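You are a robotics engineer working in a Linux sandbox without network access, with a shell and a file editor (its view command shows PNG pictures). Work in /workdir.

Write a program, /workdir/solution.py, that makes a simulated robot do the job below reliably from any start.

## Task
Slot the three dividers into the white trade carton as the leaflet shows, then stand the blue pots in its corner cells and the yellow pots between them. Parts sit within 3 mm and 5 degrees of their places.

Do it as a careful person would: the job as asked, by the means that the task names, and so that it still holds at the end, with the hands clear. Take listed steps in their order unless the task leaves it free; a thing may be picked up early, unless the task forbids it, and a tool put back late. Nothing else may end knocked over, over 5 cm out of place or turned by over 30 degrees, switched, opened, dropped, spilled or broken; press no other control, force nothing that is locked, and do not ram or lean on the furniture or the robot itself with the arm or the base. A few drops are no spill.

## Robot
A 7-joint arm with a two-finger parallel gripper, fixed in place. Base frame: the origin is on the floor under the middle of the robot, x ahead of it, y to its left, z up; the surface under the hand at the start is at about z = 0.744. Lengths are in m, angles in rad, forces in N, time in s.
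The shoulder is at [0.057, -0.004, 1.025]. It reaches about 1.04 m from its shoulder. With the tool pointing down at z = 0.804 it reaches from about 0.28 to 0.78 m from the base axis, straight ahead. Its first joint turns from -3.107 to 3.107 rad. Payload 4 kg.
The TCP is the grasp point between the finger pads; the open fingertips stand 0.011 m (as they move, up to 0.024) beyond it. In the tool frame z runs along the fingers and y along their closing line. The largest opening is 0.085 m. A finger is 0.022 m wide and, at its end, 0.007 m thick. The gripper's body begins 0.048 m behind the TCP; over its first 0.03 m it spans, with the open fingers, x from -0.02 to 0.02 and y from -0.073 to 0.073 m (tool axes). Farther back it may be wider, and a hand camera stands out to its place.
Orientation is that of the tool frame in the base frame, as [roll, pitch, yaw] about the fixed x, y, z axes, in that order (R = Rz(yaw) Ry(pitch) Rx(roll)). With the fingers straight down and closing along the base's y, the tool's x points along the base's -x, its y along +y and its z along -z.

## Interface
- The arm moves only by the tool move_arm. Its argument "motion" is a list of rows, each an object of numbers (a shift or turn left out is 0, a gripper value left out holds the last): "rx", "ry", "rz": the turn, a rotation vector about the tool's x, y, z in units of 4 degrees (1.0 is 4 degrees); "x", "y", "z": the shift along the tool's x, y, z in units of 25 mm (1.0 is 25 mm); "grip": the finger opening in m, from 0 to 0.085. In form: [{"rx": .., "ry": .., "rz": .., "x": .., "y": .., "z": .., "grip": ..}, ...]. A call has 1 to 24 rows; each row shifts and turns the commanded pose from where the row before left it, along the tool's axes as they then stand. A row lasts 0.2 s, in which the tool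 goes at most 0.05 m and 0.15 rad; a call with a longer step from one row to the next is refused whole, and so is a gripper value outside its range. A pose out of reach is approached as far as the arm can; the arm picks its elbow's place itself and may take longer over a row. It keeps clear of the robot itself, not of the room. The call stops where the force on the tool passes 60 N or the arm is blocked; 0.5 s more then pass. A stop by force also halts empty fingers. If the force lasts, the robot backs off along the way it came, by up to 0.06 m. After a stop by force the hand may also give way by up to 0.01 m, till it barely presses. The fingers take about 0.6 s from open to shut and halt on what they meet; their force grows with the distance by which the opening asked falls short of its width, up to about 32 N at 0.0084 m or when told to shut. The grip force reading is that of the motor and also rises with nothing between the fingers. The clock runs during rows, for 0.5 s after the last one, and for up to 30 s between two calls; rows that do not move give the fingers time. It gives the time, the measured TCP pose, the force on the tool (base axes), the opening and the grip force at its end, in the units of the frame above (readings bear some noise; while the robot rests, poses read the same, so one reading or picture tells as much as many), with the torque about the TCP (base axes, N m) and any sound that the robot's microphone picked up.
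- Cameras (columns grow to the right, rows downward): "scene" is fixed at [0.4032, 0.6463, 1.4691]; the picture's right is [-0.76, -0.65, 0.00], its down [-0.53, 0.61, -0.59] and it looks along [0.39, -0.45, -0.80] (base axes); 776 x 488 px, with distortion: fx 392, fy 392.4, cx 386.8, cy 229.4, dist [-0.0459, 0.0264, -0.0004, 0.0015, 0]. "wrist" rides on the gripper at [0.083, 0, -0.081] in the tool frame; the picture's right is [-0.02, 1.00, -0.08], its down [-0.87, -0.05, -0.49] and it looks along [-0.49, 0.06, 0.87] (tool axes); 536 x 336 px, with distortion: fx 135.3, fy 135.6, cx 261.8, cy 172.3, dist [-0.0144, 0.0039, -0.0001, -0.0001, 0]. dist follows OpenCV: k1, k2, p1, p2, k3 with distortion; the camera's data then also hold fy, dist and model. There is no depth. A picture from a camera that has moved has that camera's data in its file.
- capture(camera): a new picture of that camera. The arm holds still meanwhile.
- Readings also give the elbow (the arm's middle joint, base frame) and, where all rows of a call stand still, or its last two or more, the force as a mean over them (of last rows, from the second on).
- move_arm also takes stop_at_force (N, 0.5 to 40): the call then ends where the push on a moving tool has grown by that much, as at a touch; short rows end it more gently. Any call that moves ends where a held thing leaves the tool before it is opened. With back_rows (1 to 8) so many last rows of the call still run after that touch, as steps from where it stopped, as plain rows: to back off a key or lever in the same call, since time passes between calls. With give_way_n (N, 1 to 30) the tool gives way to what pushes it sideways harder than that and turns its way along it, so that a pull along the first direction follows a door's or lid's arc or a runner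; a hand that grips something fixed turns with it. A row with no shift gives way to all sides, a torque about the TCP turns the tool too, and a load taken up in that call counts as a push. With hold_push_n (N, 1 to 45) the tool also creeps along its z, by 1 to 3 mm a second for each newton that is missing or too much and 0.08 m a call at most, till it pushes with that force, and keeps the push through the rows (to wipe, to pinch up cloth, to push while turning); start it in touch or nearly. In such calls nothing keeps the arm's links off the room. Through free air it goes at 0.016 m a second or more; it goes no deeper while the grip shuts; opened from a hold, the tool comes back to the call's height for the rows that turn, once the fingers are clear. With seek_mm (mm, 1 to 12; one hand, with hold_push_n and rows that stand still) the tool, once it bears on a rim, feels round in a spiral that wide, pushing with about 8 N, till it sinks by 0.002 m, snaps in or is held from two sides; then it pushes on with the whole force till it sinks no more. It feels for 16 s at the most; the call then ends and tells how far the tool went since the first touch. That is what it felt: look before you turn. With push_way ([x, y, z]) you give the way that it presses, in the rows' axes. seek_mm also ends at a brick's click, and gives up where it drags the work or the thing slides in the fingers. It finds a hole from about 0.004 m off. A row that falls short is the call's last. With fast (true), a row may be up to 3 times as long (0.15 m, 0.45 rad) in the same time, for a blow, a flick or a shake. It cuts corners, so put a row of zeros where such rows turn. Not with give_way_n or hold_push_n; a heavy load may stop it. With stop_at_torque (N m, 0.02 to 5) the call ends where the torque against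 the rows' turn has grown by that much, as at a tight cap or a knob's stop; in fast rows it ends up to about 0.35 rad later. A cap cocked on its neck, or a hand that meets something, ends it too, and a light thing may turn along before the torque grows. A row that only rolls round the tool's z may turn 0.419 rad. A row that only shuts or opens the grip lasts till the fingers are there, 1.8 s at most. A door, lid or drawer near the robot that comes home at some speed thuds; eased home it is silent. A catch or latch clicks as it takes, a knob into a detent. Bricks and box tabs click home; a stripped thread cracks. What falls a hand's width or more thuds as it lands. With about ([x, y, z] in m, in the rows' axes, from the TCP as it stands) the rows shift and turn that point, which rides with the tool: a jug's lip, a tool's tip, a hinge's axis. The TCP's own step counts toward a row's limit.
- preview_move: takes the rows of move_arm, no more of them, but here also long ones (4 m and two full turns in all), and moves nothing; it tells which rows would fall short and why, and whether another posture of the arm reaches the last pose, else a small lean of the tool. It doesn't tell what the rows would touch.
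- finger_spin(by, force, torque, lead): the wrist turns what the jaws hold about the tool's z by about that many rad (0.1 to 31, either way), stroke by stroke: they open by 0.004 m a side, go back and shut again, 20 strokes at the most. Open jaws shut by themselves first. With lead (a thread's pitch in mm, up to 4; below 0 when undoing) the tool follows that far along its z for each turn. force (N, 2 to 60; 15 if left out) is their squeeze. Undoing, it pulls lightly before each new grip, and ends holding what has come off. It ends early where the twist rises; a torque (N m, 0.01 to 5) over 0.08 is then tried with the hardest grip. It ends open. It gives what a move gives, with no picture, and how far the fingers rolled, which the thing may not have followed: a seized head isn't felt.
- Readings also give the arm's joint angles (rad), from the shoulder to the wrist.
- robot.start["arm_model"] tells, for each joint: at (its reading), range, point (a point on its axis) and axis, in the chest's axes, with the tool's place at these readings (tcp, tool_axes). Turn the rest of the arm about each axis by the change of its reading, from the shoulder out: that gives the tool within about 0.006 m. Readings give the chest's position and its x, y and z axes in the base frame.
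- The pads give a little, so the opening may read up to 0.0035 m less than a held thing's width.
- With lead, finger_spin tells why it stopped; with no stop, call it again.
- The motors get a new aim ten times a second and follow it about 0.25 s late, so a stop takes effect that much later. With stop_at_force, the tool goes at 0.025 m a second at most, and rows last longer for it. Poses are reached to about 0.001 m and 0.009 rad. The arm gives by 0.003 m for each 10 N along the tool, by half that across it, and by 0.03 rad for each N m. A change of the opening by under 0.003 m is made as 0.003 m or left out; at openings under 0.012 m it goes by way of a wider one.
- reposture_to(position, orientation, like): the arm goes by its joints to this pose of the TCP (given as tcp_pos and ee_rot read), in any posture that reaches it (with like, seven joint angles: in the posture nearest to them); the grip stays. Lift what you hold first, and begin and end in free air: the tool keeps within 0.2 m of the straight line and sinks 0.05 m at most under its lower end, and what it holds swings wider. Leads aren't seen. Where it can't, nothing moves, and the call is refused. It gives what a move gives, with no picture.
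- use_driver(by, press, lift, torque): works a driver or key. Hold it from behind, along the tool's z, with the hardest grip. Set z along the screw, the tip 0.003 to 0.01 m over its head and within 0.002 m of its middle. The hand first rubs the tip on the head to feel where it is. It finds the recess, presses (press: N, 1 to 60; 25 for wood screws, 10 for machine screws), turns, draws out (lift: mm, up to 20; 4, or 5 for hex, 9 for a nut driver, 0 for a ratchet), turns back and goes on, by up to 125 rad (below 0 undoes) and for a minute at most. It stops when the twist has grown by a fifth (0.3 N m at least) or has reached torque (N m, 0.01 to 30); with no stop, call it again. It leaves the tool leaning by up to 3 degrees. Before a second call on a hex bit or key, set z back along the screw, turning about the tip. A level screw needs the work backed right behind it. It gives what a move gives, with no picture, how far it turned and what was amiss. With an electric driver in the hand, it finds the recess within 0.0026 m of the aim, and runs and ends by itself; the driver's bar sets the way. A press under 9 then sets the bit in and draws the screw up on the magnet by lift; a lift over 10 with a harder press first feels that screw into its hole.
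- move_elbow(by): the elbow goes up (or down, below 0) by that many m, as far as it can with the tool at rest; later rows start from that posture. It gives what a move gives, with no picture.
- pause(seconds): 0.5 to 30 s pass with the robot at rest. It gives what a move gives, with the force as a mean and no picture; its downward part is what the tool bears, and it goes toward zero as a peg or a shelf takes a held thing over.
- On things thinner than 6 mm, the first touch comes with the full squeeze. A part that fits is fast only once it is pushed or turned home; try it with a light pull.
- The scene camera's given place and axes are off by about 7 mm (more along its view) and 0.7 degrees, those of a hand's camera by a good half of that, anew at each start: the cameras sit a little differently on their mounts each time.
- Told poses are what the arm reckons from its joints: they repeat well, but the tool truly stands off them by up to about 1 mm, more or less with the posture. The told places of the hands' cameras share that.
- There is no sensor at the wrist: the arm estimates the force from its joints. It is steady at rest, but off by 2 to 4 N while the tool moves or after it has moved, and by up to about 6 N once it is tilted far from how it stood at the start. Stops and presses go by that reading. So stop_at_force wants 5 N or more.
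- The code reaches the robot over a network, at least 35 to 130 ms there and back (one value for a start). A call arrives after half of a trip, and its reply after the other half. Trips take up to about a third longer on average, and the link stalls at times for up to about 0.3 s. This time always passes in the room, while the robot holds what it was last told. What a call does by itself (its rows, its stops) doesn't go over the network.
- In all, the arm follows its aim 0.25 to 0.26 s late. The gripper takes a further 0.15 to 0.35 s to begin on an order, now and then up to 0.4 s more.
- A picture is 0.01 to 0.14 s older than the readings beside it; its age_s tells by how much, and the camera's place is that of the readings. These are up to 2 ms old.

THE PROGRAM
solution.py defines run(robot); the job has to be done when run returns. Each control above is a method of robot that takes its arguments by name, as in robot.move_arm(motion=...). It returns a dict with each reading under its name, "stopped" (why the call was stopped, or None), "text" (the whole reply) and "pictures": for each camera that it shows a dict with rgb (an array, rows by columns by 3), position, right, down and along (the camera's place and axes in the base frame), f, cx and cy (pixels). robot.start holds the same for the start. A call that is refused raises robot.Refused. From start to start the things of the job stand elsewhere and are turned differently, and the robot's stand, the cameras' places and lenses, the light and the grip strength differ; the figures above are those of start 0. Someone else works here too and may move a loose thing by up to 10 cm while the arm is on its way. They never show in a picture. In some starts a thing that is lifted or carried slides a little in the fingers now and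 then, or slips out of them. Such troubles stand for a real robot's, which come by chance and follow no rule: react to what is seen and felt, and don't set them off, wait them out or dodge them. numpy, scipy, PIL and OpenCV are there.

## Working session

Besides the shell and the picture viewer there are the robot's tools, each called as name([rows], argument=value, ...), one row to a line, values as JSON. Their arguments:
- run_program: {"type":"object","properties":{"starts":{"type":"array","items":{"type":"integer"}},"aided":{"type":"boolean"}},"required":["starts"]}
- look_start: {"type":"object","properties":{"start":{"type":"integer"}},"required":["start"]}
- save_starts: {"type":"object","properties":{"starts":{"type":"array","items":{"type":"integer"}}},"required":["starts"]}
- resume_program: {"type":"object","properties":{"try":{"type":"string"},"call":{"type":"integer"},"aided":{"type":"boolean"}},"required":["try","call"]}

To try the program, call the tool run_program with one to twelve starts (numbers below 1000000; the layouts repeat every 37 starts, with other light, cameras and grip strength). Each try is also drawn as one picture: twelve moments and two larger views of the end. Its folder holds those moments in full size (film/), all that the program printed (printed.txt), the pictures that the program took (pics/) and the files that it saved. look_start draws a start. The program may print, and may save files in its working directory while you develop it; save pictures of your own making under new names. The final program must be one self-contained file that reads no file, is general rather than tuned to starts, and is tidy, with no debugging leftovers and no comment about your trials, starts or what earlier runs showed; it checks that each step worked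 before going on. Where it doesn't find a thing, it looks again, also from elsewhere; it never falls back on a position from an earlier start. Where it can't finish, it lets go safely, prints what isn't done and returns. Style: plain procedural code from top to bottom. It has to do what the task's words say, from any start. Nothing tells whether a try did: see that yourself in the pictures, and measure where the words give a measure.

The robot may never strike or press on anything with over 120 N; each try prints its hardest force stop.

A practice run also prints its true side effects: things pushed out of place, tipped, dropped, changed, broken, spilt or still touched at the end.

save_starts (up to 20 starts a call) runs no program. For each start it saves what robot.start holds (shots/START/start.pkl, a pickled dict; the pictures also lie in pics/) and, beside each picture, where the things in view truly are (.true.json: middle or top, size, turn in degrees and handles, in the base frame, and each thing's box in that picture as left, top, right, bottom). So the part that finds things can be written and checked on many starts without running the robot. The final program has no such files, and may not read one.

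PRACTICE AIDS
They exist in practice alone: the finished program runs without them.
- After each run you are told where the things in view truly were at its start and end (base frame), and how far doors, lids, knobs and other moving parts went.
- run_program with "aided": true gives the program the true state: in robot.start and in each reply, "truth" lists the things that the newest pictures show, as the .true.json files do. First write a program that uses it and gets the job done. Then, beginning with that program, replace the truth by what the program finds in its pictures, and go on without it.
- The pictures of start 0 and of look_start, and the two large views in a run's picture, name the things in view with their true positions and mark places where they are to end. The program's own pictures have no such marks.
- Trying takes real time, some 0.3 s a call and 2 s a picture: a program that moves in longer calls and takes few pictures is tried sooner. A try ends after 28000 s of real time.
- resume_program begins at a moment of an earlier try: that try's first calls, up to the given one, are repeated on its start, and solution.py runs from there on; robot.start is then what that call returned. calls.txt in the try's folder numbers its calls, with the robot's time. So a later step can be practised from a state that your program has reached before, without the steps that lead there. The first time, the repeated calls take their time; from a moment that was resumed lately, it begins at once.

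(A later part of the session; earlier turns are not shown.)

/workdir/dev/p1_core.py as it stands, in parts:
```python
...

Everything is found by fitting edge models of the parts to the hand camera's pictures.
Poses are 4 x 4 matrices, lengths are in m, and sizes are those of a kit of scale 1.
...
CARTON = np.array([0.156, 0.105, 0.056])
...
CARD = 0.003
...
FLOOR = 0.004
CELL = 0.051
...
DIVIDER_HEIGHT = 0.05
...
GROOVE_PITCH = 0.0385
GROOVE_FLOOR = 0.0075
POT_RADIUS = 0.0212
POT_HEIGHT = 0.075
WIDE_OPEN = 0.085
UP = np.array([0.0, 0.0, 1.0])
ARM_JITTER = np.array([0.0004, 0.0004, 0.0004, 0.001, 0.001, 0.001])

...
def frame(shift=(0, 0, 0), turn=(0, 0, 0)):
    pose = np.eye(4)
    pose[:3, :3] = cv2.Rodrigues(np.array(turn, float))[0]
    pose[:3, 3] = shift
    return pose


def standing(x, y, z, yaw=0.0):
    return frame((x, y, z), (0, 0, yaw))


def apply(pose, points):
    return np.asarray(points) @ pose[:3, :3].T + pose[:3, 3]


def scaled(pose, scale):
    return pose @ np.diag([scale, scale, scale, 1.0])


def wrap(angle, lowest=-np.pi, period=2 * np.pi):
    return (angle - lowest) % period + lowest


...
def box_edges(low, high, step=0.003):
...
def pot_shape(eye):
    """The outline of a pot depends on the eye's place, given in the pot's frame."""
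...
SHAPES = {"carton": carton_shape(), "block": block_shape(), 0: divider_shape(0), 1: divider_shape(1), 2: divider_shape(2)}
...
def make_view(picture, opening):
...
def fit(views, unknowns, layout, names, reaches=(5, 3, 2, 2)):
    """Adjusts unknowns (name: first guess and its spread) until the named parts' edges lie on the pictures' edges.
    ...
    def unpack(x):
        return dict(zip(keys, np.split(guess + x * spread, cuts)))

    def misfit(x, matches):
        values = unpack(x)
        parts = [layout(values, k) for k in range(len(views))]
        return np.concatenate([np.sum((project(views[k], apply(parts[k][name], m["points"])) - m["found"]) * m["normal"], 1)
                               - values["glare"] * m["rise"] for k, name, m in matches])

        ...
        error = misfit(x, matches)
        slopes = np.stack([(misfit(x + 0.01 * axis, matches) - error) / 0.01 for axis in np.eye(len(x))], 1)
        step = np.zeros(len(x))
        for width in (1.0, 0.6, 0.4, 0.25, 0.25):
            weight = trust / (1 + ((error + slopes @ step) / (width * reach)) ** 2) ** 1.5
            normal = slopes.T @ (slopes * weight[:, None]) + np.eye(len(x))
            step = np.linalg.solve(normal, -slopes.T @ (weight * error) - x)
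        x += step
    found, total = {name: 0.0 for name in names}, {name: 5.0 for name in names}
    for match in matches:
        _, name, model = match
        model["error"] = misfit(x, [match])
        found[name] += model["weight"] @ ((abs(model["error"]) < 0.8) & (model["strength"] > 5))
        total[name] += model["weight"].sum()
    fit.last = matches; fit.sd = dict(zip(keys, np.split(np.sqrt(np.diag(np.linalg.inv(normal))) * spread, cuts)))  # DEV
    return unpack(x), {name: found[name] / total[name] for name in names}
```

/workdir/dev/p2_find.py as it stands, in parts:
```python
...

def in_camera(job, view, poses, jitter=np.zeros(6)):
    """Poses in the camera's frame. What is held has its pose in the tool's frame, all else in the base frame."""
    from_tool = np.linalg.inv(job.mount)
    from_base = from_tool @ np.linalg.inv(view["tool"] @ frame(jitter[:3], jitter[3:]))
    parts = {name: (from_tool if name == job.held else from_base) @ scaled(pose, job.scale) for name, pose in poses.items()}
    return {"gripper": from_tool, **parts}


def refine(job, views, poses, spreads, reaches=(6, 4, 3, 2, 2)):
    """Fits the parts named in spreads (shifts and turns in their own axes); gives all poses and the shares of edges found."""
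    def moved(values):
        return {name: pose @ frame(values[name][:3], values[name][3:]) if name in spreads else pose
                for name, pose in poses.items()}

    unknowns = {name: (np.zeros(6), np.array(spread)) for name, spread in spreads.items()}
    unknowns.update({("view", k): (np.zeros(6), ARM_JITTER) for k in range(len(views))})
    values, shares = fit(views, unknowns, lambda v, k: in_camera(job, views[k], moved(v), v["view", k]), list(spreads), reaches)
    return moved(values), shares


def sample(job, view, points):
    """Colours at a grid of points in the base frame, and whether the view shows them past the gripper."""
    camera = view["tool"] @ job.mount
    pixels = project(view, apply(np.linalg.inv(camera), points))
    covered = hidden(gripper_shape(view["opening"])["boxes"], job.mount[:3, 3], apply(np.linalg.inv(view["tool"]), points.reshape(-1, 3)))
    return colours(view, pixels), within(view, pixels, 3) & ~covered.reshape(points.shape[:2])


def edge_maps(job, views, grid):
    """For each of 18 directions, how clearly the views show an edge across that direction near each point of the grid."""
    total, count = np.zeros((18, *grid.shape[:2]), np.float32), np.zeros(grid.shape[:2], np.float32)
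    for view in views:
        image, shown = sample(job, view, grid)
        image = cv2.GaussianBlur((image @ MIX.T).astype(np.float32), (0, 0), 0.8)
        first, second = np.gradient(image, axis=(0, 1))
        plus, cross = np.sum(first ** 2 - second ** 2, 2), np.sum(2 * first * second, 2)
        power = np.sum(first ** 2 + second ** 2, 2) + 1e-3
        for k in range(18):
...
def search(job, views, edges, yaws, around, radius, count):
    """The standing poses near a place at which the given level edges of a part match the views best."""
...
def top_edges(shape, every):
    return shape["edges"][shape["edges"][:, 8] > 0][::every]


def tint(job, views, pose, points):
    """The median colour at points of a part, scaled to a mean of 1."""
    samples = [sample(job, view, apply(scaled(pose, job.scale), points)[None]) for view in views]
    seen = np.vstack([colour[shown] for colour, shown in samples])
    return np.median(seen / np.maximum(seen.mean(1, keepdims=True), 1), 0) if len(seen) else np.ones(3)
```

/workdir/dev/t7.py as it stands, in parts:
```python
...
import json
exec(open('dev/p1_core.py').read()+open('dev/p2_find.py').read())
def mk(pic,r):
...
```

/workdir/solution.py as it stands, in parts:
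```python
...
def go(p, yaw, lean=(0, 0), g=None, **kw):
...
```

```bash
cd /workdir; python - <<'E'
s=open('dev/p1_core.py').read()
a=s.index("    found, total = {name: 0.0 for name in names}")
s=s[:a]+'''    tally = {name: [(0.0, 0.0)] for name in names}
    for match in matches:
        _, name, model = match
        model["error"] = misfit(x, [match])
        tally[name].append((model["weight"] @ ((abs(model["error"]) < 0.8) & (model["strength"] > 5)), model["weight"].sum()))
    fit.last = matches; fit.sd = dict(zip(keys, np.split(np.sqrt(np.diag(np.linalg.inv(normal))) * spread, cuts))); fit.tally = tally  # DEV
    shares = {}
    for name in names:
        found, total = np.array(tally[name]).T
        shares[name] = min(found.sum() / (total.sum() + 5), np.min((found + 3) / (total + 3)) + 0.2)
    return unpack(x), shares
'''
s=s.replace('''ARM_JITTER''','''SHOULDER = np.array([0.06, 0.0, 1.025])
HAND_LENGTH = 0.3095
ARM_REACH = 0.729
NOMINAL_TABLE = 0.744
TRAVEL_HEIGHT = 0.19
PINCH = 0.013
ARM_JITTER''',1)
open('dev/p1_core.py','w').write(s)

s=open('dev/p2_find.py').read()
a=s.index("def in_camera");b=s.index("def sample")
s=s[:a]+'''def refine(job, views, poses, spreads, reaches=(6, 4, 3, 2, 2)):
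    """Fits the parts named in spreads, which tells how far each may shift and turn in its own axes.

    What is held has its pose in the tool's frame, all else in the base frame.
    Until the job is gauged, the camera's mount and the kit's scale are fitted too.
    """
    def state(values):
        gauge = values.get("gauge", np.zeros(7))
        moved = {name: pose @ frame(values[name][:3], values[name][3:]) if name in spreads else pose for name, pose in poses.items()}
        return SimpleNamespace(poses=moved, mount=frame(gauge[:3]) @ job.mount @ frame(turn=gauge[3:6]), scale=job.scale + gauge[6])

    def layout(values, k):
        now, jitter = state(values), values["view", k]
        from_tool = np.linalg.inv(now.mount)
        from_base = from_tool @ np.linalg.inv(views[k]["tool"] @ frame(jitter[:3], jitter[3:]))
        parts = {name: (from_tool if name == job.held else from_base) @ scaled(pose, now.scale) for name, pose in now.poses.items()}
        return {"gripper": from_tool, **parts}

    unknowns = {name: (np.zeros(6), np.array(spread)) for name, spread in spreads.items()}
    unknowns.update({("view", k): (np.zeros(6), ARM_JITTER) for k in range(len(views))})
    names = list(spreads)
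    if not job.gauged:
        unknowns["gauge"] = (np.zeros(7), np.array([0.004, 0.004, 0.004, 0.007, 0.007, 0.007, 0.03]))
        names.append("gripper")
    values, shares = fit(views, unknowns, layout, names, reaches)
    return SimpleNamespace(shares=shares, **vars(state(values)))


'''+s[b:]
s+='''

def find_carton(job, views, around, radius):
    """The carton's pose, or None."""
    rim = box_edges(CARTON * [-0.49, -0.49, 0], CARTON * [0.49, 0.49, 1], step=0.008)
    best, best_share = None, 0.55
    for pose in search(job, views, rim[rim[:, 8] > 0], np.radians(np.arange(0, 180, 4)), around, radius, 5):
        if job.carton is not None and pose[:3, 0] @ job.carton[:3, 0] < 0:
            pose = pose @ standing(0, 0, 0, np.pi)
        result = refine(job, views, packed(job, pose), {"carton": [0.005, 0.005, 0.0005 if job.gauged else 0.01, 0, 0, 0.05]})
        print("  carton?", np.round(pose[:2, 3], 3), result.shares, result.scale)  # DEV
        if result.shares["carton"] > best_share and abs(result.scale - 1) < 0.12:
            best, best_share = result.poses["carton"], result.shares["carton"]
    return best


def find_dividers(job, views, around, radius):
    """The poses of the block and of the dividers that are still in its grooves, or None."""
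    left = [index for index in range(3) if index not in job.inside]
    grooves = [np.array([0, GROOVE_PITCH * k, GROOVE_FLOOR]) for k in (1, 0, -1)]
    outline = np.vstack([top_edges(SHAPES["block"], 3)] + [top_edges(SHAPES[1], 6) + np.r_[groove, np.zeros(11)] for groove in grooves])
    best, best_share = None, 0.0
    for block in search(job, views, outline, np.radians(np.arange(0, 180, 4)), around, radius, 6):
        red, _, blue = tint(job, views, block, outline[:, :3] * [0.7, 0.7, 1])
        if red - blue < 0.15:
            continue
        full = {index: block @ frame(groove * job.scale) for index, groove in enumerate(grooves)}
        result = refine(job, views, {"block": block, **full}, {"block": [0.005, 0.005, 0.0005, 0, 0, 0.05]})
        block, block_share = result.poses["block"], result.shares["block"]
        print("  block?", np.round(block[:2, 3], 3), round(red - blue, 2), round(block_share, 2))  # DEV
        for order in itertools.permutations(range(3), len(left)) if block_share > 0.55 else ():
            if len(left) > 1 and order[-2] > order[-1]:
                continue
            poses = {index: block @ frame(grooves[k] * job.scale) for index, k in zip(left, order)}
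            result = refine(job, views, {"block": block, **poses}, dict.fromkeys(left, GROOVE_PLAY), (3, 2, 2))
            share = np.mean([result.shares[index] for index in left])
            print("    ", order, np.round([result.shares[index] for index in left], 2))  # DEV
            if result.shares[left[0]] > 0.3 and block_share + share > best_share:
                best, best_share = result.poses, block_share + share
    return best


def pot_colour(job, views, pose):
    lid = [(0.011 * np.cos(a), 0.011 * np.sin(a), POT_HEIGHT) for a in np.arange(8) * np.pi / 4]
    red, green, blue = tint(job, views, pose, lid)
    pot_colour.last = np.round([red, green, blue], 2)  # DEV
    return "blue" if blue - red > 0.25 else "yellow" if min(red, green) - blue > 0.2 else None


def find_pots(job, views, around, radius):
    """Colour and pose of each pot that stands outside the carton."""
    rim = pot_shape(UP)["edges"][::2] + np.r_[0, 0, TRAY_FLOOR, np.zeros(11)]
    pots = []
    for pose in search(job, views, rim, [0.0], around, radius, 16):
        pose = raised(pose, TRAY_FLOOR)
        colour = pot_colour(job, views, pose)
        if colour and not over_carton(job, pose):
            result = refine(job, views, {"pot": pose}, {"pot": [0.004, 0.004, 0.001, 0, 0, 0]}, (4, 3, 2))
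            print("  pot?", colour, pot_colour.last, np.round(result.poses["pot"][:3, 3] - UP * job.table, 4), round(result.shares["pot"], 2))  # DEV
            if result.shares["pot"] > 0.6 and abs(result.poses["pot"][2, 3] - pose[2, 3]) < 0.008:
                pots.append((colour, result.poses["pot"]))
    return pots


def over_carton(job, pose):
    return (abs(apply(np.linalg.inv(job.carton), pose[:3, 3])[:2]) < CARTON[:2] * job.scale / 2).all()


def packed(job, carton):
    """The poses of the carton, of what is in it and of what the hand holds."""
    poses = {"carton": carton, **{name: carton @ pose for name, pose in job.inside.items()}}
    return poses if job.held is None else {**poses, job.held: job.in_hand}


def seat(job, name):
    """Where a divider (named by its number) or a pot (named by its cell) belongs, in the carton's frame."""
    if name in range(3):
        u, v, yaw = (0, 0, 0) if name == 0 else (name - 1.5, 0, np.pi / 2)
    else:
        u, v, yaw = *name, 0
    return standing(*np.array([u * CELL, v * CELL, FLOOR]) * job.scale, yaw)
'''
open('dev/p2_find.py','w').write(s)
s=open('dev/p1_core.py').read()
s=s.replace("POT_RADIUS = ","GROOVE_PLAY = [0.001, 0.0005, 0, 0.02, 0, 0.005]\nTRAY_FLOOR = 0.004\nPOT_RADIUS = ",1)
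s=s.replace("def apply(pose","def raised(pose, height):\n    return frame(UP * height) @ pose\n\n\ndef apply(pose",1)
open('dev/p1_core.py','w').write(s)
E
cat > dev/p3_move.py <<'E'


# ---------------------------------------------------------------- moving

class Setback(Exception):
    """A step did not work out; it may be tried again."""


def hand(yaw, pitch=0.0, roll=0.0):
    """Fingers down; at yaw 0 the camera is on the side of -x."""
    return standing(0, 0, 0, yaw) @ np.diag([-1.0, 1, -1, 1]) @ frame(turn=(roll, pitch, 0))


def tool_pose(reading):
    return frame(reading["tcp_pos"], Rotation.from_euler("xyz", reading["ee_rot"]).as_rotvec())


def bearing(point):
    return np.arctan2(point[1] - SHOULDER[1], point[0] - SHOULDER[0])


def lean_and_yaw(pose):
    """Splits a tool's turn into a lean and a yaw; the yaw is counted the way round that the last joint can go."""
    axis = np.cross(-UP, pose[:3, 2])
    lean = axis / np.sinc(np.arctan2(np.linalg.norm(axis), -pose[2, 2]) / np.pi)
    upright, ahead = frame(turn=-lean) @ pose, bearing(pose[:3, 3])
    return lean, ahead + wrap(np.arctan2(-upright[1, 0], -upright[0, 0]) - ahead, np.radians(-345))


def overreach(pose):
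    return max(0.0, np.linalg.norm(apply(pose, (0, 0, -HAND_LENGTH)) - SHOULDER) - ARM_REACH)


def strain(pose):
    """0 for a pose that is within reach and clear of the last joint's stop; about 1 more for each mm or degree beyond."""
    twist = np.degrees(lean_and_yaw(pose)[1] - bearing(pose[:3, 3]))
    return 1000 * overreach(pose) + max(0.0, twist + 15, -315 - twist)


def reachable(pose):
    """Leans the tool outward about its TCP as far as is needed to reach the pose."""
    ahead = bearing(pose[:3, 3])
    lean = frame(pose[:3, 3], 0.01 * np.array([np.sin(ahead), -np.cos(ahead), 0])) @ frame(-pose[:3, 3])
    for _ in range(70):
        if overreach(raised(pose, 0.01)) > 0:
            pose = lean @ pose
    return pose


def follow(job, path, grip=None, **options):
    """Takes the tool through the poses; tells whether it got to the end."""
    rows = []
    for before, after in zip([tool_pose(job.reading)] + path, path):
        step = np.linalg.inv(before) @ after
        numbers = np.r_[step[:3, 3] / 0.025, Rotation.from_matrix(step[:3, :3]).as_rotvec(degrees=True) / 4]
        rows.append(dict(zip(("x", "y", "z", "rx", "ry", "rz"), numbers.tolist())))
    if grip is not None:
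        rows[0]["grip"] = float(grip)
    for first in range(0, len(rows), 24):
        job.reading = job.robot.move_arm(motion=rows[first:first + 24], **options)
        check_hold(job)
        if job.reading["stopped"] or "out of reach" in job.reading["text"]:
            return False
    return True


def move(job, goal, step=0.04, **options):
    """Goes straight to a pose, in rows no longer than step; tells whether it got there."""
    start = tool_pose(job.reading)
    (lean, yaw), (last_lean, last_yaw) = lean_and_yaw(start), lean_and_yaw(goal)
    shift = goal[:3, 3] - start[:3, 3]
    count = 1 + int(max(np.linalg.norm(shift) / step, (abs(last_yaw - yaw) + np.linalg.norm(last_lean - lean)) / 0.14))
    path = [frame(start[:3, 3] + f * shift, lean + f * (last_lean - lean)) @ hand(yaw + f * (last_yaw - yaw))
            for f in np.arange(1, count + 1) / count]
    return follow(job, path, **options)


def move_freely(job, goal, **options):
    """A move through free air, which has to arrive."""
    for _ in range(3):
        move(job, goal, **options)
        miss = np.linalg.inv(goal) @ tool_pose(job.reading)
        if np.linalg.norm(miss[:3, 3]) < 0.006 and Rotation.from_matrix(miss[:3, :3]).magnitude() < 0.05:
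            return
    raise Setback("the arm does not get to its place")


def rise(job):
    here = tool_pose(job.reading)
    if here[2, 3] < job.table + TRAVEL_HEIGHT - 0.01:
        move_freely(job, reachable(raised(here, job.table + TRAVEL_HEIGHT - here[2, 3])), step=0.02)


def travel(job, goal, grip=None):
    """Goes to a pose by way of a height that clears everything on the bench."""
    rise(job)
    if goal[2, 3] < job.table + TRAVEL_HEIGHT - 0.01:
        move_freely(job, reachable(raised(goal, job.table + TRAVEL_HEIGHT - goal[2, 3])), grip=grip)
    move_freely(job, reachable(goal), grip=grip)


def set_grip(job, opening):
    job.reading = job.robot.move_arm(motion=[{"grip": float(opening)}])


def check_hold(job):
    if job.held is not None:
        width = CARD if job.held in range(3) else 2 * POT_RADIUS * job.scale
        if not max(0.0012, width - 0.006) < job.reading["grip_width"] < width + 0.003:
            job.held = None
            raise Setback("the part is not in the fingers")


# ---------------------------------------------------------------- looking

def look(job):
    view = make_view(job.robot.capture(camera="wrist")["pictures"]["wrist"], job.reading["grip_width"])
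    view["tool"] = view["camera"] @ np.linalg.inv(job.told_mount)
    return view


def look_at(job, place, twist, distance, pitch=0.0, roll=0.0):
    """A view of a place at the height of the carton's rim; twist is the hand's yaw from the arm's bearing, in degrees."""
    target = frame((place[0], place[1], job.table + CARTON[2])) @ hand(bearing(place) + np.radians(twist), pitch, roll)
    goal = reachable(target @ frame(-job.mount[:3, 3] - distance * np.array([-0.2, 0, 0.98])))
    move_freely(job, goal, grip=WIDE_OPEN if job.held is None else None)
    return look(job)


def survey(job, sweep):
    """Views of the whole bench from high up; each sweep looks from other places."""
    views = []
    here = tool_pose(job.reading)
    move_freely(job, reachable(raised(here, job.table + 0.3 - here[2, 3])))
    for ahead in np.radians([-5, 15, 35]) + (0, 0.15, -0.15)[sweep % 3]:
        spot = SHOULDER[:2] + (0.52, 0.46, 0.56)[sweep % 3] * np.array([np.cos(ahead), np.sin(ahead)])
        move_freely(job, frame((*spot, job.table + 0.3)) @ hand(ahead - 0.3, -0.25), grip=WIDE_OPEN if job.held is None else None)
        views.append(look(job))
    return views


def seek(job, what, find, place):
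    """Finds something from two close views of its last known place, or else by a survey of the bench.

    find(views, around, radius) gives its pose, or None.
    """
    rise(job)
    for sweep in range(4):
        if place is not None:
            pose = find([look_at(job, place, -30 - 20 * sweep, 0.24, roll=0.15), look_at(job, place, -120 - 20 * sweep, 0.22)], place, 0.16)
            if pose is not None and np.linalg.norm(pose[:2, 3] - place[:2]) < 0.06:
                return pose
        if place is None or pose is None:
            pose = find(survey(job, sweep), (0.55, 0.15), 0.55)
        place = None if pose is None else pose[:3, 3]
    raise Setback(f"{what} is not to be seen")


def gauge(job):
    """Finds the carton and looks at it from all round, for the table's height, the kit's scale and the camera's mount."""
    carton = seek(job, "the carton", functools.partial(find_carton, job), None)
    views = [look_at(job, carton[:3, 3], *stance) for stance in
             ((-190, 0.18), (-145, 0.2, 0.3), (-100, 0.16), (-40, 0.2, 0, -0.35), (-30, 0.2, 0, 0.35), (-20, 0.26))]
    result = refine(job, views, {"carton": carton}, {"carton": [0.01, 0.01, 0.01, 0, 0, 0.1]}, (10, 7, 4, 3, 2, 2))
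    print("gauge", result.shares, result.scale, result.poses["carton"][:3, 3])  # DEV
    if result.shares["carton"] < 0.65:
        raise Setback("the views of the carton do not agree")
    job.carton, job.mount, job.scale, job.gauged = result.poses["carton"], result.mount, result.scale, True
    job.table = job.carton[2, 3]


def track_carton(job, spreads):
    """Looks where the carton, and what else is named in spreads, is now; tells whether the carton has stayed in place."""
    result = refine(job, [look(job)], packed(job, job.carton), {"carton": [0.003, 0.003, 0, 0, 0, 0.03], **spreads})
    print("track", {k: round(v, 2) for k, v in result.shares.items()}, np.round((result.poses["carton"] - job.carton)[:2, 3] * 1000, 2))  # DEV
    if result.shares["carton"] < 0.6:
        job.carton = seek(job, "the carton", functools.partial(find_carton, job), job.carton[:3, 3])
        return False
    job.carton = result.poses["carton"]
    if job.held in spreads:
        print("in hand", np.round(job.in_hand[:3, 3] * 1000, 2), np.round(result.poses[job.held][:3, 3] * 1000, 2))  # DEV
        job.in_hand = result.poses[job.held]
    return True
E
cat > dev/p4_task.py <<'E'


# ---------------------------------------------------------------- dividers

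def placing_poses(job, name, in_hand):
    """The tool's poses that bring a held part to its seat, the easiest first. Pots go in with the fingers diagonal."""
    yaws = (0, np.pi) if name in range(3) else np.pi / 4 + np.arange(4) * np.pi / 2
    poses = [job.carton @ seat(job, name) @ standing(0, 0, 0, yaw) @ np.linalg.inv(in_hand) for yaw in yaws]
    now = lean_and_yaw(tool_pose(job.reading))[1]
    return sorted(poses, key=lambda pose: strain(raised(pose, 0.065)) + 2 * abs(lean_and_yaw(pose)[1] - now))


def divider_grip(job, index, pose):
    """The divider's pose once the fingers hold it, and the tool's pose on it: upright, unless only a slant reaches it."""
    upright = standing(*apply(pose, (0, 0, 0.006)), np.arctan2(pose[1, 0], pose[0, 0]))
    choices = []
    for yaw, pitch in itertools.product((0, np.pi), range(-24, 25, 4)):
        grip = frame(UP * (DIVIDER_HEIGHT * job.scale - 0.011)) @ hand(yaw, np.radians(pitch)) @ frame(-UP * PINCH)
        later = min(strain(raised(goal, 0.065)) for goal in placing_poses(job, index, np.linalg.inv(grip)))
        for roll in range(-10, 11):
            held = upright @ frame(turn=(np.radians(roll), 0, 0)) @ frame(-UP * 0.006)
            twist = lean_and_yaw(held @ grip)[1] - bearing(pose[:3, 3])
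            choices.append((10 * (strain(held @ raised(grip, 0.016)) + later) + abs(pitch) / 4 + abs(roll) - 0.1 * twist, held, grip))
    return min(choices, key=lambda choice: choice[0])[1:]


def take_divider(job, index):
    def find(views, around, radius):
        job.stock = find_dividers(job, views, around, radius)
        return job.stock and job.stock["block"]

    seek(job, "the divider block", find, job.stock and job.stock["block"][:3, 3])
    held, grip = divider_grip(job, index, job.stock[index])
    travel(job, held @ raised(grip, 0.04), grip=0.022)
    result = refine(job, [look(job)], job.stock, {"block": [0.003, 0.003, 0, 0, 0, 0.03]})
    shift = result.poses["block"] @ np.linalg.inv(job.stock["block"])
    print("pre", result.shares, np.round((shift @ held - held)[:3, 3] * 1000, 2))  # DEV
    if result.shares["block"] < 0.5 or np.linalg.norm((shift @ held - held)[:3, 3]) > 0.004:
        raise Setback("the divider block has moved")
    held = shift @ held
    move(job, held @ raised(grip, 0.028))
    if not move(job, held @ grip, stop_at_force=8):
        raise Setback("the fingers do not get round the divider")
    along, _, height = apply(np.linalg.inv(held), tool_pose(job.reading)[:3, 3]) - grip[:3, 3]
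    set_grip(job, 0)
    job.held, job.in_hand = index, np.linalg.inv(frame((along, 0, height)) @ grip)
    check_hold(job)
    move(job, frame(held[:3, 2] * 0.016) @ tool_pose(job.reading), step=0.004)


def hover(job, name, play):
    """Brings the held part just over its place; gives the tool's pose at which it will be home."""
    for _ in range(4):
        goal = placing_poses(job, name, job.in_hand)[0]
        travel(job, raised(goal, 0.1) @ frame((-0.02 if name == 0 else 0, 0, 0)))
        if not track_carton(job, {name: play}):
            continue
        move(job, raised(placing_poses(job, name, job.in_hand)[0], 0.085))
        if not move(job, raised(placing_poses(job, name, job.in_hand)[0], (CARTON[2] - FLOOR) * job.scale + 0.008), stop_at_force=6):
            print("hover stopped")  # DEV
        if track_carton(job, {}):
            return placing_poses(job, name, job.in_hand)[0]
    raise Setback("the carton does not stay in place")


def jiggle_in(job, goal, width):
    """Lowers the divider past the rim with a small to and fro, so that each end finds its gap."""
    rim = (CARTON[2] - FLOOR) * job.scale
    along, across = (goal @ job.in_hand)[:3, :2].T
    path = [frame(UP * height + width * (across * np.sin(k * np.pi / 3) + along * 0.7 * np.sin(k * 0.45))) @ goal
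            for k, height in enumerate(np.linspace(rim + 0.006, rim - 0.007, 94))]
    return follow(job, path + [raised(goal, rim - 0.007)] * 2, stop_at_force=10)


def height_over(job, goal):
    return job.reading["tcp_pos"][2] - goal[2, 3]


def slot_divider(job, index):
    if job.held is None:
        take_divider(job, index)
    goal = hover(job, index, [0.001, 0.0003, 0.002, 0.003, 0.003, 0.004])
    jiggle_in(job, goal, 0.002)
    move(job, raised(goal, -0.002 if index == 0 else 0.02), step=0.002, stop_at_force=6)
    print("left over", height_over(job, goal))  # DEV
    if height_over(job, goal) > 0.035:
        raise Setback("the divider does not go in")
    job.held = None
    job.inside[index] = seat(job, index)
    set_grip(job, 0.016)
    move_freely(job, raised(tool_pose(job.reading), 0.035), step=0.01)


# ---------------------------------------------------------------- pots

def pot_grip(job, cell, pose, others):
    """The pot's pose, turned so that the fingers come down clear of its neighbours, and the tool's pose on it."""
    choices = []
    for pitch in (0, -8, 8, -16, 16):
        grip = frame(UP * (POT_HEIGHT * job.scale - 0.009)) @ hand(0, np.radians(pitch)) @ frame(-UP * PINCH)
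        later = min(strain(raised(goal, 0.065)) for goal in placing_poses(job, cell, np.linalg.inv(grip)))
        for twist in range(-300, -19, 10):
            held = standing(*pose[:3, 3], bearing(pose[:3, 3]) + np.radians(twist))
            gaps = [np.linalg.norm(np.maximum(abs(apply(np.linalg.inv(held), other[:3, 3])[:2]) - [0.013, 0.042], 0)) for other in others]
            crowding = 1000 * max(0.0, 0.008 + POT_RADIUS - min(gaps, default=1.0))
            choices.append((10 * (strain(held @ raised(grip, 0.03)) + later) + crowding + abs(pitch) / 4 + abs(twist + 90) / 100, held, grip))
    return min(choices, key=lambda choice: choice[0])[1:]


def take_pot(job, cell):
    colour = "yellow" if cell[0] == 0 else "blue"

    def find(views, around, radius):
        job.pots = find_pots(job, views, around, radius)
        return min((pose for kind, pose in job.pots if kind == colour), key=lambda pose: np.linalg.norm(pose[:2, 3] - around[:2]), default=None)

    pose = seek(job, f"a {colour} pot", find, next((pose[:3, 3] for kind, pose in job.pots if kind == colour), None))
    held, grip = pot_grip(job, cell, pose, [other for _, other in job.pots if other is not pose])
    travel(job, held @ raised(grip, 0.04), grip=2 * POT_RADIUS * job.scale + 0.016)
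    result = refine(job, [look(job)], {cell: held}, {cell: [0.003, 0.003, 0.0005, 0, 0, 0]})
    print("pre", result.shares, np.round((result.poses[cell] - held)[:3, 3] * 1000, 2))  # DEV
    if result.shares[cell] < 0.5 or np.linalg.norm((result.poses[cell] - held)[:3, 3]) > 0.004:
        raise Setback("the pot has moved")
    held = result.poses[cell]
    move(job, held @ raised(grip, 0.028))
    if not move(job, held @ grip, stop_at_force=8):
        raise Setback("the fingers do not get round the pot")
    set_grip(job, 0)
    job.held, job.in_hand = cell, np.linalg.inv(grip)
    check_hold(job)
    move(job, raised(tool_pose(job.reading), 0.03), step=0.008)


def stand_pot(job, cell):
    if job.held is None:
        take_pot(job, cell)
    goal = hover(job, cell, [0.002, 0.0005, 0.004, 0.003, 0.01, 0])
    move(job, raised(goal, height_over(job, goal)))
    move(job, raised(goal, -0.002), step=0.003, stop_at_force=6)
    print("left over", height_over(job, goal))  # DEV
    if height_over(job, goal) > 0.025:
        raise Setback("the pot does not go into its cell")
    job.held = None
    job.inside[cell] = seat(job, cell)
    set_grip(job, 2 * POT_RADIUS * job.scale + 0.007)
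    move_freely(job, raised(tool_pose(job.reading), 0.035), step=0.01)


# ---------------------------------------------------------------- the job

def persist(job, step, *arguments):
    """Does a step, and again after each setback, a few times at the most."""
    for tries_left in range(5, -1, -1):
        try:
            return step(job, *arguments)
        except Setback as trouble:
            print("SETBACK", trouble)  # DEV
            if not tries_left:
                raise


def run(robot):
    mount = np.linalg.inv(tool_pose(robot.start)) @ make_view(robot.start["pictures"]["wrist"], WIDE_OPEN)["camera"]
    job = SimpleNamespace(robot=robot, reading=robot.start, told_mount=mount, mount=mount, scale=1.0, table=NOMINAL_TABLE,
                          gauged=False, carton=None, stock=None, pots=[], inside={}, held=None, in_hand=None)
    run.job = job  # DEV
    job.reading = robot.reposture_to(position=[0.52, 0.12, 1.05], orientation=[np.pi, 0, np.pi], like=[-0.25, 0.55, -0.9, 1.35, 0.4, 1.4, 2.5])
    persist(job, gauge)
    for index in range(3):
        persist(job, slot_divider, index)
    for cell in itertools.product((0, -1, 1), (-0.5, 0.5)):
        persist(job, stand_pot, cell)
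    rise(job)
E
cat > dev/harness.py <<'E'


# ---- DEV harness
import pickle, traceback, time
LOG = []
_run = run
class Proxy:
    def __init__(s, r): s.r = r; s.start = r.start; s.Refused = r.Refused; s.n = 0
    def __getattr__(s, k):
        def call(**kw):
            x = getattr(s.r, k)(**kw); s.n += 1
            fr = [f.name for f in traceback.extract_stack()[:-1] if f.name in globals() and f.name not in ('run', 'persist', 'look', 'follow')]
            if k == 'capture':
                j = run.job
                LOG.append(dict(tag='/'.join(fr), n=s.n, pic=x['pictures'][kw['camera']], truth=x.get('truth'), r={a: b for a, b in j.reading.items() if a != 'pictures'},
                                job=pickle.loads(pickle.dumps({a: b for a, b in vars(j).items() if a not in ('robot', 'reading')}))))
                print('[%d] pic %d %s t=%.0f' % (s.n, len(LOG) - 1, LOG[-1]['tag'], j.reading['t']))
            elif x.get('stopped') or 'out of reach' in x['text'] or 'thud' in x['text']:
                print('[%d] STOP' % s.n, '/'.join(fr), (x.get('stopped') or [l for l in x['text'].split('\n') if 'out of reach' in l or 'thud' in l][0])[:110], x['wrist_force'], x['wrist_torque'], x['grip_width'], x['joint angles'])
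            return x
        return call
def run(robot):
    t = time.process_time()
    try: (globals().get('experiment') or _run)(Proxy(robot))
    except Exception: print('CRASH', traceback.format_exc())
    finally:
        pickle.dump(LOG, open('log.pkl', 'wb'))
        print('END t', run.job.reading['t'], 'cpu', time.process_time() - t, 'pics', len(LOG))
        print(' ' * 2600)
E
cat > dev/build.sh <<'E'
#!/bin/bash
cd /workdir; cat dev/p1_core.py dev/p2_find.py dev/p3_move.py dev/p4_task.py > dev/full.py
if [ "$1" = final ]; then grep -v '# DEV' dev/full.py > solution.py; else cat dev/full.py dev/harness.py $1 > solution.py; fi
python -c "import ast;ast.parse(open('solution.py').read())"
E
chmod +x dev/build.sh; dev/build.sh; cd dev; python -c "
from full import *
print(np.round(hand(0,-0.25),2)); print(lean_and_yaw(frame((.6,.1,.9))@hand(-2,0.2,0.1)))"
```

```text
[[-0.97  0.    0.25  0.  ]
 [ 0.    1.    0.    0.  ]
 [-0.25  0.   -0.97  0.  ]
 [ 0.    0.    0.    1.  ]]
(array([ 0.22347417,  0.00770038, -0.        ]), np.float64(-2.0))
```

run_program(starts=[1,33], aided=true)

```text
start 1: the program ran to its end; ended at 432 s after 257 calls; force stops 0; side effects: none; picture: runs/008_start1/film.png
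truly, at the start (base frame, m): white trade carton middle [0.581, 0.021, 0.772], turned -164.0 degrees; long divider middle [0.703, 0.202, 0.777], turned 67.0 degrees; short divider middle [0.666, 0.218, 0.777], turned 67.0 degrees; short divider middle [0.629, 0.233, 0.777], turned 67.0 degrees; blue tab pot middle [0.456, -0.106, 0.786], turned 96.0 degrees; blue tab pot middle [0.489, -0.19, 0.786], turned -1.0 degrees; blue tab pot middle [0.487, -0.261, 0.786], turned -8.0 degrees; blue tab pot middle [0.435, -0.161, 0.786], turned -36.0 degrees; yellow sleeve pot middle [0.515, -0.121, 0.786], turned 52.0 degrees; yellow sleeve pot middle [0.403, -0.235, 0.786], turned -135.0 degrees; grey pot tray middle [0.467, -0.184, 0.75], turned -105.0 degrees; green knob middle [0.284, -0.392, 0.762], turned 80.0 degrees; grid bar middle [0.398, -0.495, 0.766], turned -101.0 degrees; grid bar middle [0.441, -0.504, 0.766], turned -101.0 degrees; grid bar middle [0.484, -0.512, 0.766], turned -101.0 degrees; grid bar middle [0.527, -0.521, 0.766], turned -101.0 degrees
truly, at the end (base frame, m): white trade carton middle [0.582, 0.02, 0.772], turned -163.0 degrees; long divider middle [0.581, 0.02, 0.773], turned 17.0 degrees; short divider middle [0.606, 0.028, 0.773], turned 107.0 degrees; short divider middle [0.556, 0.012, 0.773], turned 107.0 degrees; blue tab pot middle [0.539, -0.02, 0.786], turned 82.0 degrees; blue tab pot middle [0.641, 0.009, 0.786], turned -5.0 degrees; blue tab pot middle [0.626, 0.061, 0.786], turned -5.0 degrees; blue tab pot middle [0.523, 0.031, 0.786], turned -81.0 degrees; yellow sleeve pot middle [0.589, -0.005, 0.786], turned 89.0 degrees; yellow sleeve pot middle [0.575, 0.046, 0.786], turned -130.0 degrees; divider block middle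 [0.665, 0.218, 0.753], turned -113.0 degrees; trade pack leaflet middle [0.796, -0.119, 0.876], turned -100.0 degrees; grey pot tray middle [0.467, -0.184, 0.75], turned -105.0 degrees; new heater bar middle [0.618, 0.411, 0.765], turned -69.0 degrees; bag sealer leaflet middle [0.902, 0.316, 0.876], turned -101.0 degrees; spares board middle [0.607, 0.441, 0.752], turned -69.0 degrees

start 33: the program ran to its end; ended at 458 s after 274 calls; force stops 0; side effects: none; picture: runs/008_start33/film.png
truly, at the start (base frame, m): white trade carton middle [0.736, 0.035, 0.772], turned -103.0 degrees; long divider middle [0.657, 0.278, 0.777], turned 65.0 degrees; short divider middle [0.622, 0.294, 0.777], turned 65.0 degrees; short divider middle [0.587, 0.311, 0.777], turned 65.0 degrees; blue tab pot middle [0.586, -0.129, 0.786], turned 34.0 degrees; blue tab pot middle [0.649, -0.204, 0.786], turned -172.0 degrees; blue tab pot middle [0.635, -0.27, 0.786], turned 130.0 degrees; blue tab pot middle [0.563, -0.186, 0.786], turned -23.0 degrees; yellow sleeve pot middle [0.649, -0.139, 0.786], turned -80.0 degrees; yellow sleeve pot middle [0.544, -0.26, 0.786], turned -97.0 degrees; divider block middle [0.622, 0.294, 0.754], turned -115.0 degrees
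truly, at the end (base frame, m): white trade carton middle [0.738, 0.038, 0.772], turned -102.0 degrees; long divider middle [0.738, 0.039, 0.773], turned 78.0 degrees; short divider middle [0.743, 0.064, 0.773], turned -12.0 degrees; short divider middle [0.732, 0.013, 0.773], turned -12.0 degrees; blue tab pot middle [0.703, -0.006, 0.786], turned -10.0 degrees; blue tab pot middle [0.724, 0.093, 0.786], turned 150.0 degrees; blue tab pot middle [0.753, -0.018, 0.786], turned 97.0 degrees; blue tab pot middle [0.771, 0.086, 0.786], turned 29.0 degrees; yellow sleeve pot middle [0.761, 0.035, 0.786], turned -85.0 degrees; yellow sleeve pot middle [0.714, 0.044, 0.786], turned -126.0 degrees; divider block middle [0.622, 0.294, 0.754], turned -116.0 degrees; trade pack leaflet middle [0.892, -0.143, 0.877], turned -102.0 degrees; bag sealer leaflet middle [0.976, 0.313, 0.877], turned -97.0 degrees; grey pot tray middle [0.602, -0.198, 0.752], turned -99.0 degrees; new heater bar middle [0.703, 0.497, 0.765], turned -100.0 degrees
```

```bash
cd /workdir; grep -v 'pot?' runs/008_start33/printed.txt | sed 's/np.float64//g' | cut -c1-210 | head -150; grep 'pot?' runs/008_start33/printed.txt | head -24
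```

```text
[4] pic 0 gauge/seek/survey t=6
[6] pic 1 gauge/seek/survey t=7
[8] pic 2 gauge/seek/survey t=9
  carton? [0.732 0.04 ] {'carton': (0.8017475970279536), 'gripper': (0.8205757511004866)} 1.0065699069226024
  carton? [0.794 0.656] {'carton': (0.511914888980344), 'gripper': (0.8369686513657411)} 1.0106299405623989
  carton? [ 0.468 -0.182] {'carton': (0.28711146137806376), 'gripper': (0.836980624170023)} 1.0246866142464113
  carton? [0.602 0.286] {'carton': (0.5186749101410074), 'gripper': (0.8370239701730088)} 0.9315119826139272
  carton? [0.672 0.492] {'carton': (0.35098189871608537), 'gripper': (0.8329639238781904)} 0.9514102381265326
[10] pic 3 gauge/seek/look_at t=15
[12] pic 4 gauge/seek/look_at t=18
  carton? [0.739 0.034] {'carton': (0.9411059300362267), 'gripper': (0.8609395877574229)} 1.0051214973355382
  carton? [0.747 0.064] {'carton': (0.4240239415598625), 'gripper': (0.8548867245300505)} 1.0052855053024825
  carton? [0.871 0.022] {'carton': (0.327282049940604), 'gripper': (0.8488020710740013)} 0.982102458657327
  carton? [0.733 0.004] {'carton': (0.4377673652187742), 'gripper': (0.8548665865440532)} 1.0003272997735884
  carton? [ 0.731 -0.122] {'carton': (0.4211479036337608), 'gripper': (0.8303145536315684)} 1.0228967079085747
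[14] pic 5 gauge/look_at t=21
[16] pic 6 gauge/look_at t=23
[18] pic 7 gauge/look_at t=25
[20] pic 8 gauge/look_at t=28
[22] pic 9 gauge/look_at t=30
[24] pic 10 gauge/look_at t=32
gauge {'carton': (0.9160238290964371), 'gripper': (0.8621633480561671)} 1.011019828191676 [0.73728941 0.03456036 0.74377877]
[27] pic 11 slot_divider/take_divider/seek/survey t=35
[29] pic 12 slot_divider/take_divider/seek/survey t=36
[31] pic 13 slot_divider/take_divider/seek/survey t=38
  block? [0.623 0.295] 0.73 0.95
     (0, 1, 2) [0.45 0.63 0.73]
     (1, 0, 2) [0.37 0.78 0.72]
     (2, 0, 1) [0.86 0.79 0.46]
  block? [0.696 0.522] 0.58 0.57
     (0, 1, 2) [0.68 0.51 0.2 ]
     (1, 0, 2) [0.4  0.68 0.17]
     (2, 0, 1) [0.1  0.68 0.5 ]
  block? [0.61  0.268] 0.7 0.5
  block? [0.714 0.527] 0.55 0.47
[33] pic 14 slot_divider/take_divider/seek/look_at t=46
[35] pic 15 slot_divider/take_divider/seek/look_at t=49
  block? [0.622 0.295] 0.67 0.93
     (0, 1, 2) [0.47 0.75 0.74]
     (1, 0, 2) [0.56 0.67 0.74]
     (2, 0, 1) [0.72 0.66 0.78]
  block? [0.638 0.327] 0.64 0.49
  block? [0.607 0.264] 0.63 0.55
  block? [0.581 0.316] 0.6 0.38
  block? [0.682 0.445] 0.42 0.15
  block? [0.555 0.281] 0.41 0.33
[38] pic 16 slot_divider/take_divider t=53
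pre {'block': (0.9337680725740745)} [ 0.07 -0.6   0.  ]
[46] pic 17 slot_divider/hover/track_carton t=62
track {'carton': (0.93), 0: (0.83)} [-0.31 -0.77]
in hand [ 0.07 -0.   52.85] [-3.000e-02 -1.900e-01  5.432e+01]
[49] pic 18 slot_divider/hover/track_carton t=65
track {'carton': (0.97)} [0.05 0.58]
left over -0.0026414010558436507
[60] pic 19 slot_divider/take_divider/seek/look_at t=100
[62] pic 20 slot_divider/take_divider/seek/look_at t=103
  block? [0.622 0.296] 0.66 0.97
     (0, 1) [0.41 0.43]
     (0, 2) [0.84 0.33]
     (1, 2) [0.81 0.34]
  block? [0.637 0.328] 0.65 0.45
  block? [0.607 0.264] 0.65 0.49
  block? [0.576 0.317] 0.57 0.35
  block? [0.682 0.445] 0.42 0.13
  block? [0.557 0.291] 0.42 0.31
[65] pic 21 slot_divider/take_divider t=107
pre {'block': (0.9435847057526847)} [-0.12 -1.1   0.  ]
[73] pic 22 slot_divider/hover/track_carton t=118
track {'carton': (0.87), 1: (0.88)} [0.65 0.52]
in hand [ 0.54 -0.   52.66] [ 0.42 -0.07 53.05]
[76] pic 23 slot_divider/hover/track_carton t=121
track {'carton': (0.87)} [-0.12  0.09]
left over 0.02172799462879127
[87] pic 24 slot_divider/take_divider/seek/look_at t=156
[89] pic 25 slot_divider/take_divider/seek/look_at t=159
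  block? [0.623 0.295] 0.68 0.97
     (0,) [0.57]
     (1,) [0.77]
     (2,) [0.69]
  block? [0.639 0.327] 0.67 0.46
  block? [0.608 0.263] 0.66 0.48
  block? [0.573 0.317] 0.42 0.39
  block? [0.654 0.279] 0.62 0.52
  block? [0.599 0.307] 0.63 0.2
[92] pic 26 slot_divider/take_divider t=163
pre {'block': (0.9569268470454525)} [-0.31 -0.6   0.  ]
[100] pic 27 slot_divider/hover/track_carton t=174
track {'carton': (0.86), 2: (0.84)} [1.58 1.62]
in hand [ 0.44 -0.   52.16] [-0.18 -0.08 52.23]
[103] pic 28 slot_divider/hover/track_carton t=176
track {'carton': (0.86)} [-0.15 -0.22]
[108] STOP slot_divider/move stopped in row 5: the force on the tool changed by as much as was asked; the commanded pose now lies on the ro [-0.2, 0.7, 1.6] [0.14, -0.06, 0.08] 0.0027 [0.045, 1.115, -0.164, 0.6
left over 0.04964953906226255
SETBACK the divider does not go in
[112] pic 29 slot_divider/hover/track_carton t=202
track {'carton': (0.89), 2: (0.85)} [-0.81  0.03]
in hand [-0.18 -0.08 52.23] [ 0.15 -0.16 52.49]
[115] pic 30 slot_divider/hover/track_carton t=205
track {'carton': (0.86)} [-0.22 -0.68]
left over 0.022591482068902158
[126] pic 31 stand_pot/take_pot/seek/survey t=240
[128] pic 32 stand_pot/take_pot/seek/survey t=242
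[130] pic 33 stand_pot/take_pot/seek/survey t=244
[132] pic 34 stand_pot/take_pot/seek/look_at t=249
[134] pic 35 stand_pot/take_pot/seek/look_at t=253
[137] pic 36 stand_pot/take_pot t=258
pre {(0, -0.5): (0.7514212394277147)} [-0.57 -0.33 -0.41]
[144] pic 37 stand_pot/hover/track_carton t=267
track {'carton': (0.93), (0, -0.5): (0.68)} [1.2  1.51]
in hand [-0.    0.   79.83] [-4.4  -0.12 83.18]
[147] pic 38 stand_pot/hover/track_carton t=269
track {'carton': (0.88)} [-0.14 -0.03]
left over -0.00292024885952602
[154] pic 39 stand_pot/take_pot/seek/look_at t=282
[156] pic 40 stand_pot/take_pot/seek/look_at t=286
[158] pic 41 stand_pot/take_pot/seek/look_at t=289
[160] pic 42 stand_pot/take_pot/seek/look_at t=292
[163] pic 43 stand_pot/take_pot t=295
pre {(0, 0.5): (0.7044588952971291)} [-0.73 -0.75 -0.23]
[170] pic 44 stand_pot/hover/track_carton t=306
track {'carton': (0.9), (0, 0.5): (0.64)} [0.   0.03]
in hand [-0.    0.   79.83] [-5.400e-01 -8.000e-02  8.007e+01]
[173] pic 45 stand_pot/hover/track_carton t=309
track {'carton': (0.87)} [-0.16 -0.18]
left over -0.0007927126033728804
[180] pic 46 stand_pot/take_pot/seek/look_at t=321
[182] pic 47 stand_pot/take_pot/seek/look_at t=325
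[185] pic 48 stand_pot/take_pot t=328
pre {(-1, -0.5): (0.7512154325267532)} [-0.74 -0.7  -0.37]
[192] pic 49 stand_pot/hover/track_carton t=337
track {'carton': (0.89), (-1, -0.5): (0.54)} [0.39 0.15]
in hand [-0.    0.   79.83] [-3.50e-01  4.00e-02  7.95e+01]
[195] pic 50 stand_pot/hover/track_carton t=340
track {'carton': (0.85)} [-0.3  -0.26]
left over -0.002422255286824715
[202] pic 51 stand_pot/take_pot/seek/look_at t=353
[204] pic 52 stand_pot/take_pot/seek/look_at t=356
[207] pic 53 stand_pot/take_pot t=359
pre {(-1, 0.5): (0.815180857639036)} [-0.59 -1.12 -0.14]
[214] pic 54 stand_pot/hover/track_carton t=368
track {'carton': (0.82), (-1, 0.5): (0.75)} [0.29 0.18]
in hand [-0.    0.   79.83] [-6.400e-01 -2.000e-02  8.004e+01]
[217] pic 55 stand_pot/hover/track_carton t=370
track {'carton': (0.84)} [ 0.01 -0.04]
left over -0.0021600581043790257
[224] pic 56 stand_pot/take_pot/seek/look_at t=383
[226] pic 57 stand_pot/take_pot/seek/look_at t=387
[228] pic 58 stand_pot/take_pot/seek/look_at t=390
[230] pic 59 stand_pot/take_pot/seek/look_at t=393
[233] pic 60 stand_pot/take_pot t=396
  pot? blue [0.52 0.91 1.57] [ 0.5626 -0.1839  0.0034] 0.78
  pot? blue [0.48 0.91 1.61] [ 0.6476 -0.2024  0.0034] 0.9
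  pot? blue [0.52 0.91 1.57] [ 0.5859 -0.1275  0.0032] 0.86
  pot? yellow [1.49 1.32 0.19] [ 0.5431 -0.2581  0.0031] 0.88
  pot? yellow [1.51 1.32 0.16] [ 0.6476 -0.1379  0.0032] 0.87
  pot? blue [0.48 0.91 1.61] [ 0.6336 -0.2682  0.0034] 0.9
  pot? yellow [1.39 1.23 0.43] [ 0.4368 -0.339   0.0041] 0.51
  pot? yellow [1.27 0.99 0.74] [ 0.446  -0.2987  0.0042] 0.46
  pot? yellow [1.28 1.   0.72] [ 0.5435 -0.3708  0.0037] 0.47
  pot? yellow [1.51 1.22 0.27] [ 0.6503 -0.1387  0.0029] 0.9
  pot? blue [0.59 0.91 1.5 ] [ 0.5876 -0.1289  0.0026] 0.65
  pot? blue [0.6  0.91 1.49] [ 0.5646 -0.1853  0.0029] 0.7
  pot? blue [0.65 0.91 1.44] [ 0.6495 -0.2045  0.0026] 0.84
  pot? yellow [1.52 1.24 0.24] [ 0.5443 -0.2594  0.0034] 0.75
  pot? blue [0.63 0.9  1.47] [ 0.6356 -0.2698  0.0033] 0.69
  pot? blue [0.54 0.97 1.49] [ 0.7663 -0.2672  0.0037] 0.35
  pot? yellow [1.58 1.13 0.29] [ 0.774  -0.2283  0.004 ] 0.39
  pot? yellow [1.28 0.99 0.73] [ 0.4932 -0.2951  0.0037] 0.5
  pot? blue [0.59 0.97 1.45] [ 0.7815 -0.1862  0.004 ] 0.44
  pot? blue [0.53 0.97 1.5 ] [ 0.8007 -0.2978  0.0045] 0.32
  pot? blue [0.6  0.91 1.49] [ 0.5874 -0.1287  0.0021] 0.77
  pot? blue [0.61 0.91 1.48] [ 0.5644 -0.1854  0.0026] 0.73
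  pot? yellow [1.43 1.28 0.27] [ 0.5449 -0.2593  0.003 ] 0.71
  pot? blue [0.64 0.91 1.46] [ 0.6498 -0.204   0.0029] 0.66
```

View /workdir/runs/008_start33/film.png

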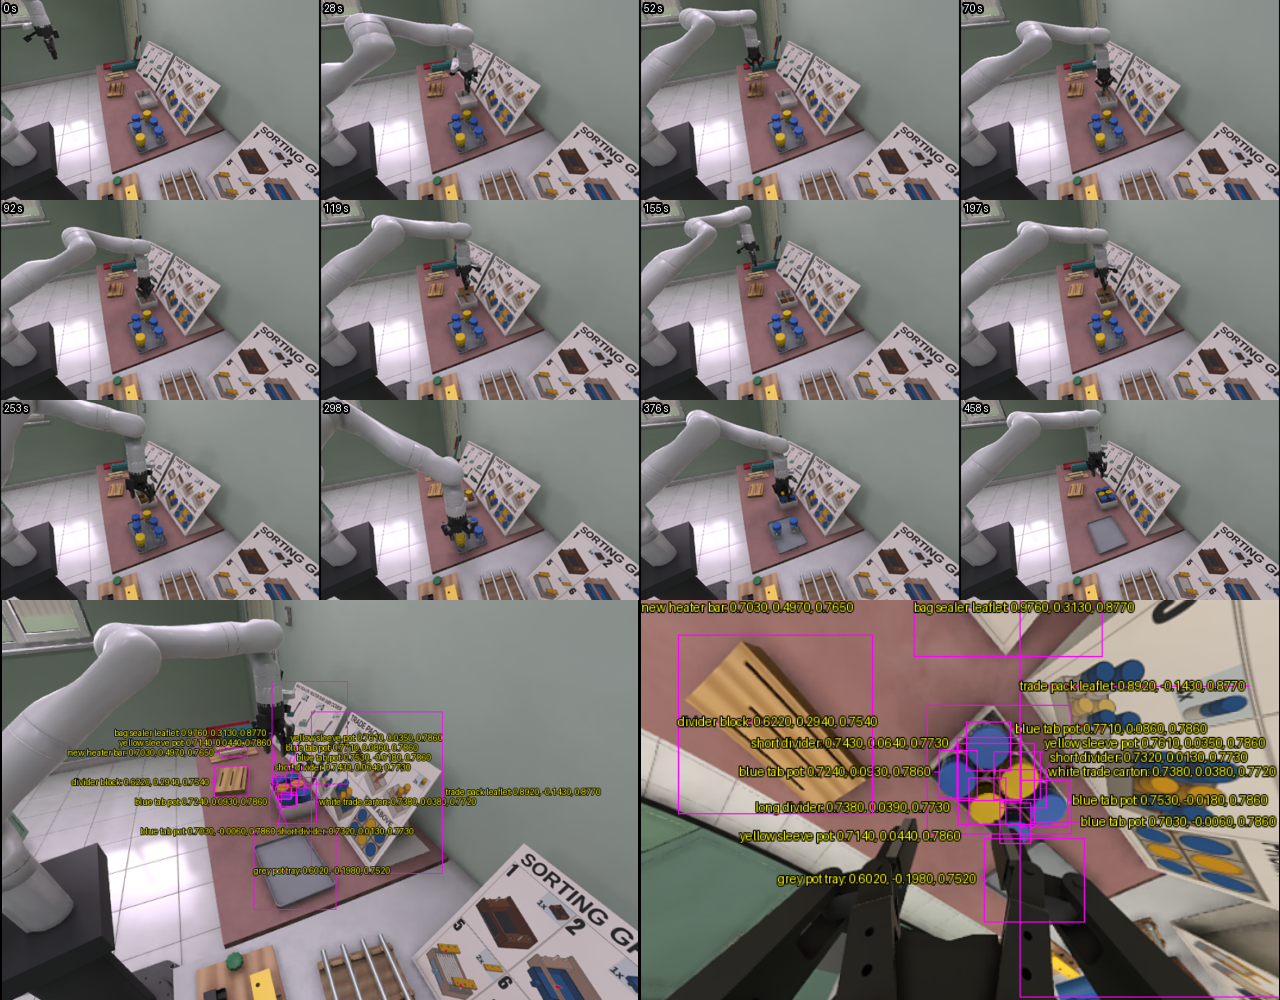

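```bash
cd /workdir; ls runs/008_start33 runs/008_start33/film | head -40; sed -n 104,109p runs/008_start33/calls.txt | cut -c1-300; python - <<'E'
s=open('dev/harness.py').read()
s=s.replace("    finally:\n","    finally:\n        Proxy(robot).capture(camera='wrist')\n")
s=s.replace("            return x\n","""            if k != 'capture':
                MOVES.append(dict(n=s.n, tag='/'.join(fr), **{a: b for a, b in x.items() if a != 'pictures'}))
            return x
""").replace("LOG = []","LOG = []; MOVES = []").replace("        pickle.dump(LOG,","        pickle.dump(MOVES, open('moves.pkl', 'wb')); pickle.dump(LOG,")
open('dev/harness.py','w').write(s)
E
dev/build.sh
```

```text
runs/008_start33:
calls.txt
film
film.png
log.pkl
pics
printed.txt
solution.py

runs/008_start33/film:
00_0s.png
01_28s.png
02_52s.png
03_70s.png
04_92s.png
05_119s.png
06_155s.png
07_197s.png
08_253s.png
09_298s.png
10_376s.png
11_458s.png
104 181.4 s move_arm
105 186.8 s move_arm
106 192.1 s move_arm
107 197.4 s move_arm
108 199.0 s move_arm
109 200.7 s move_arm
```

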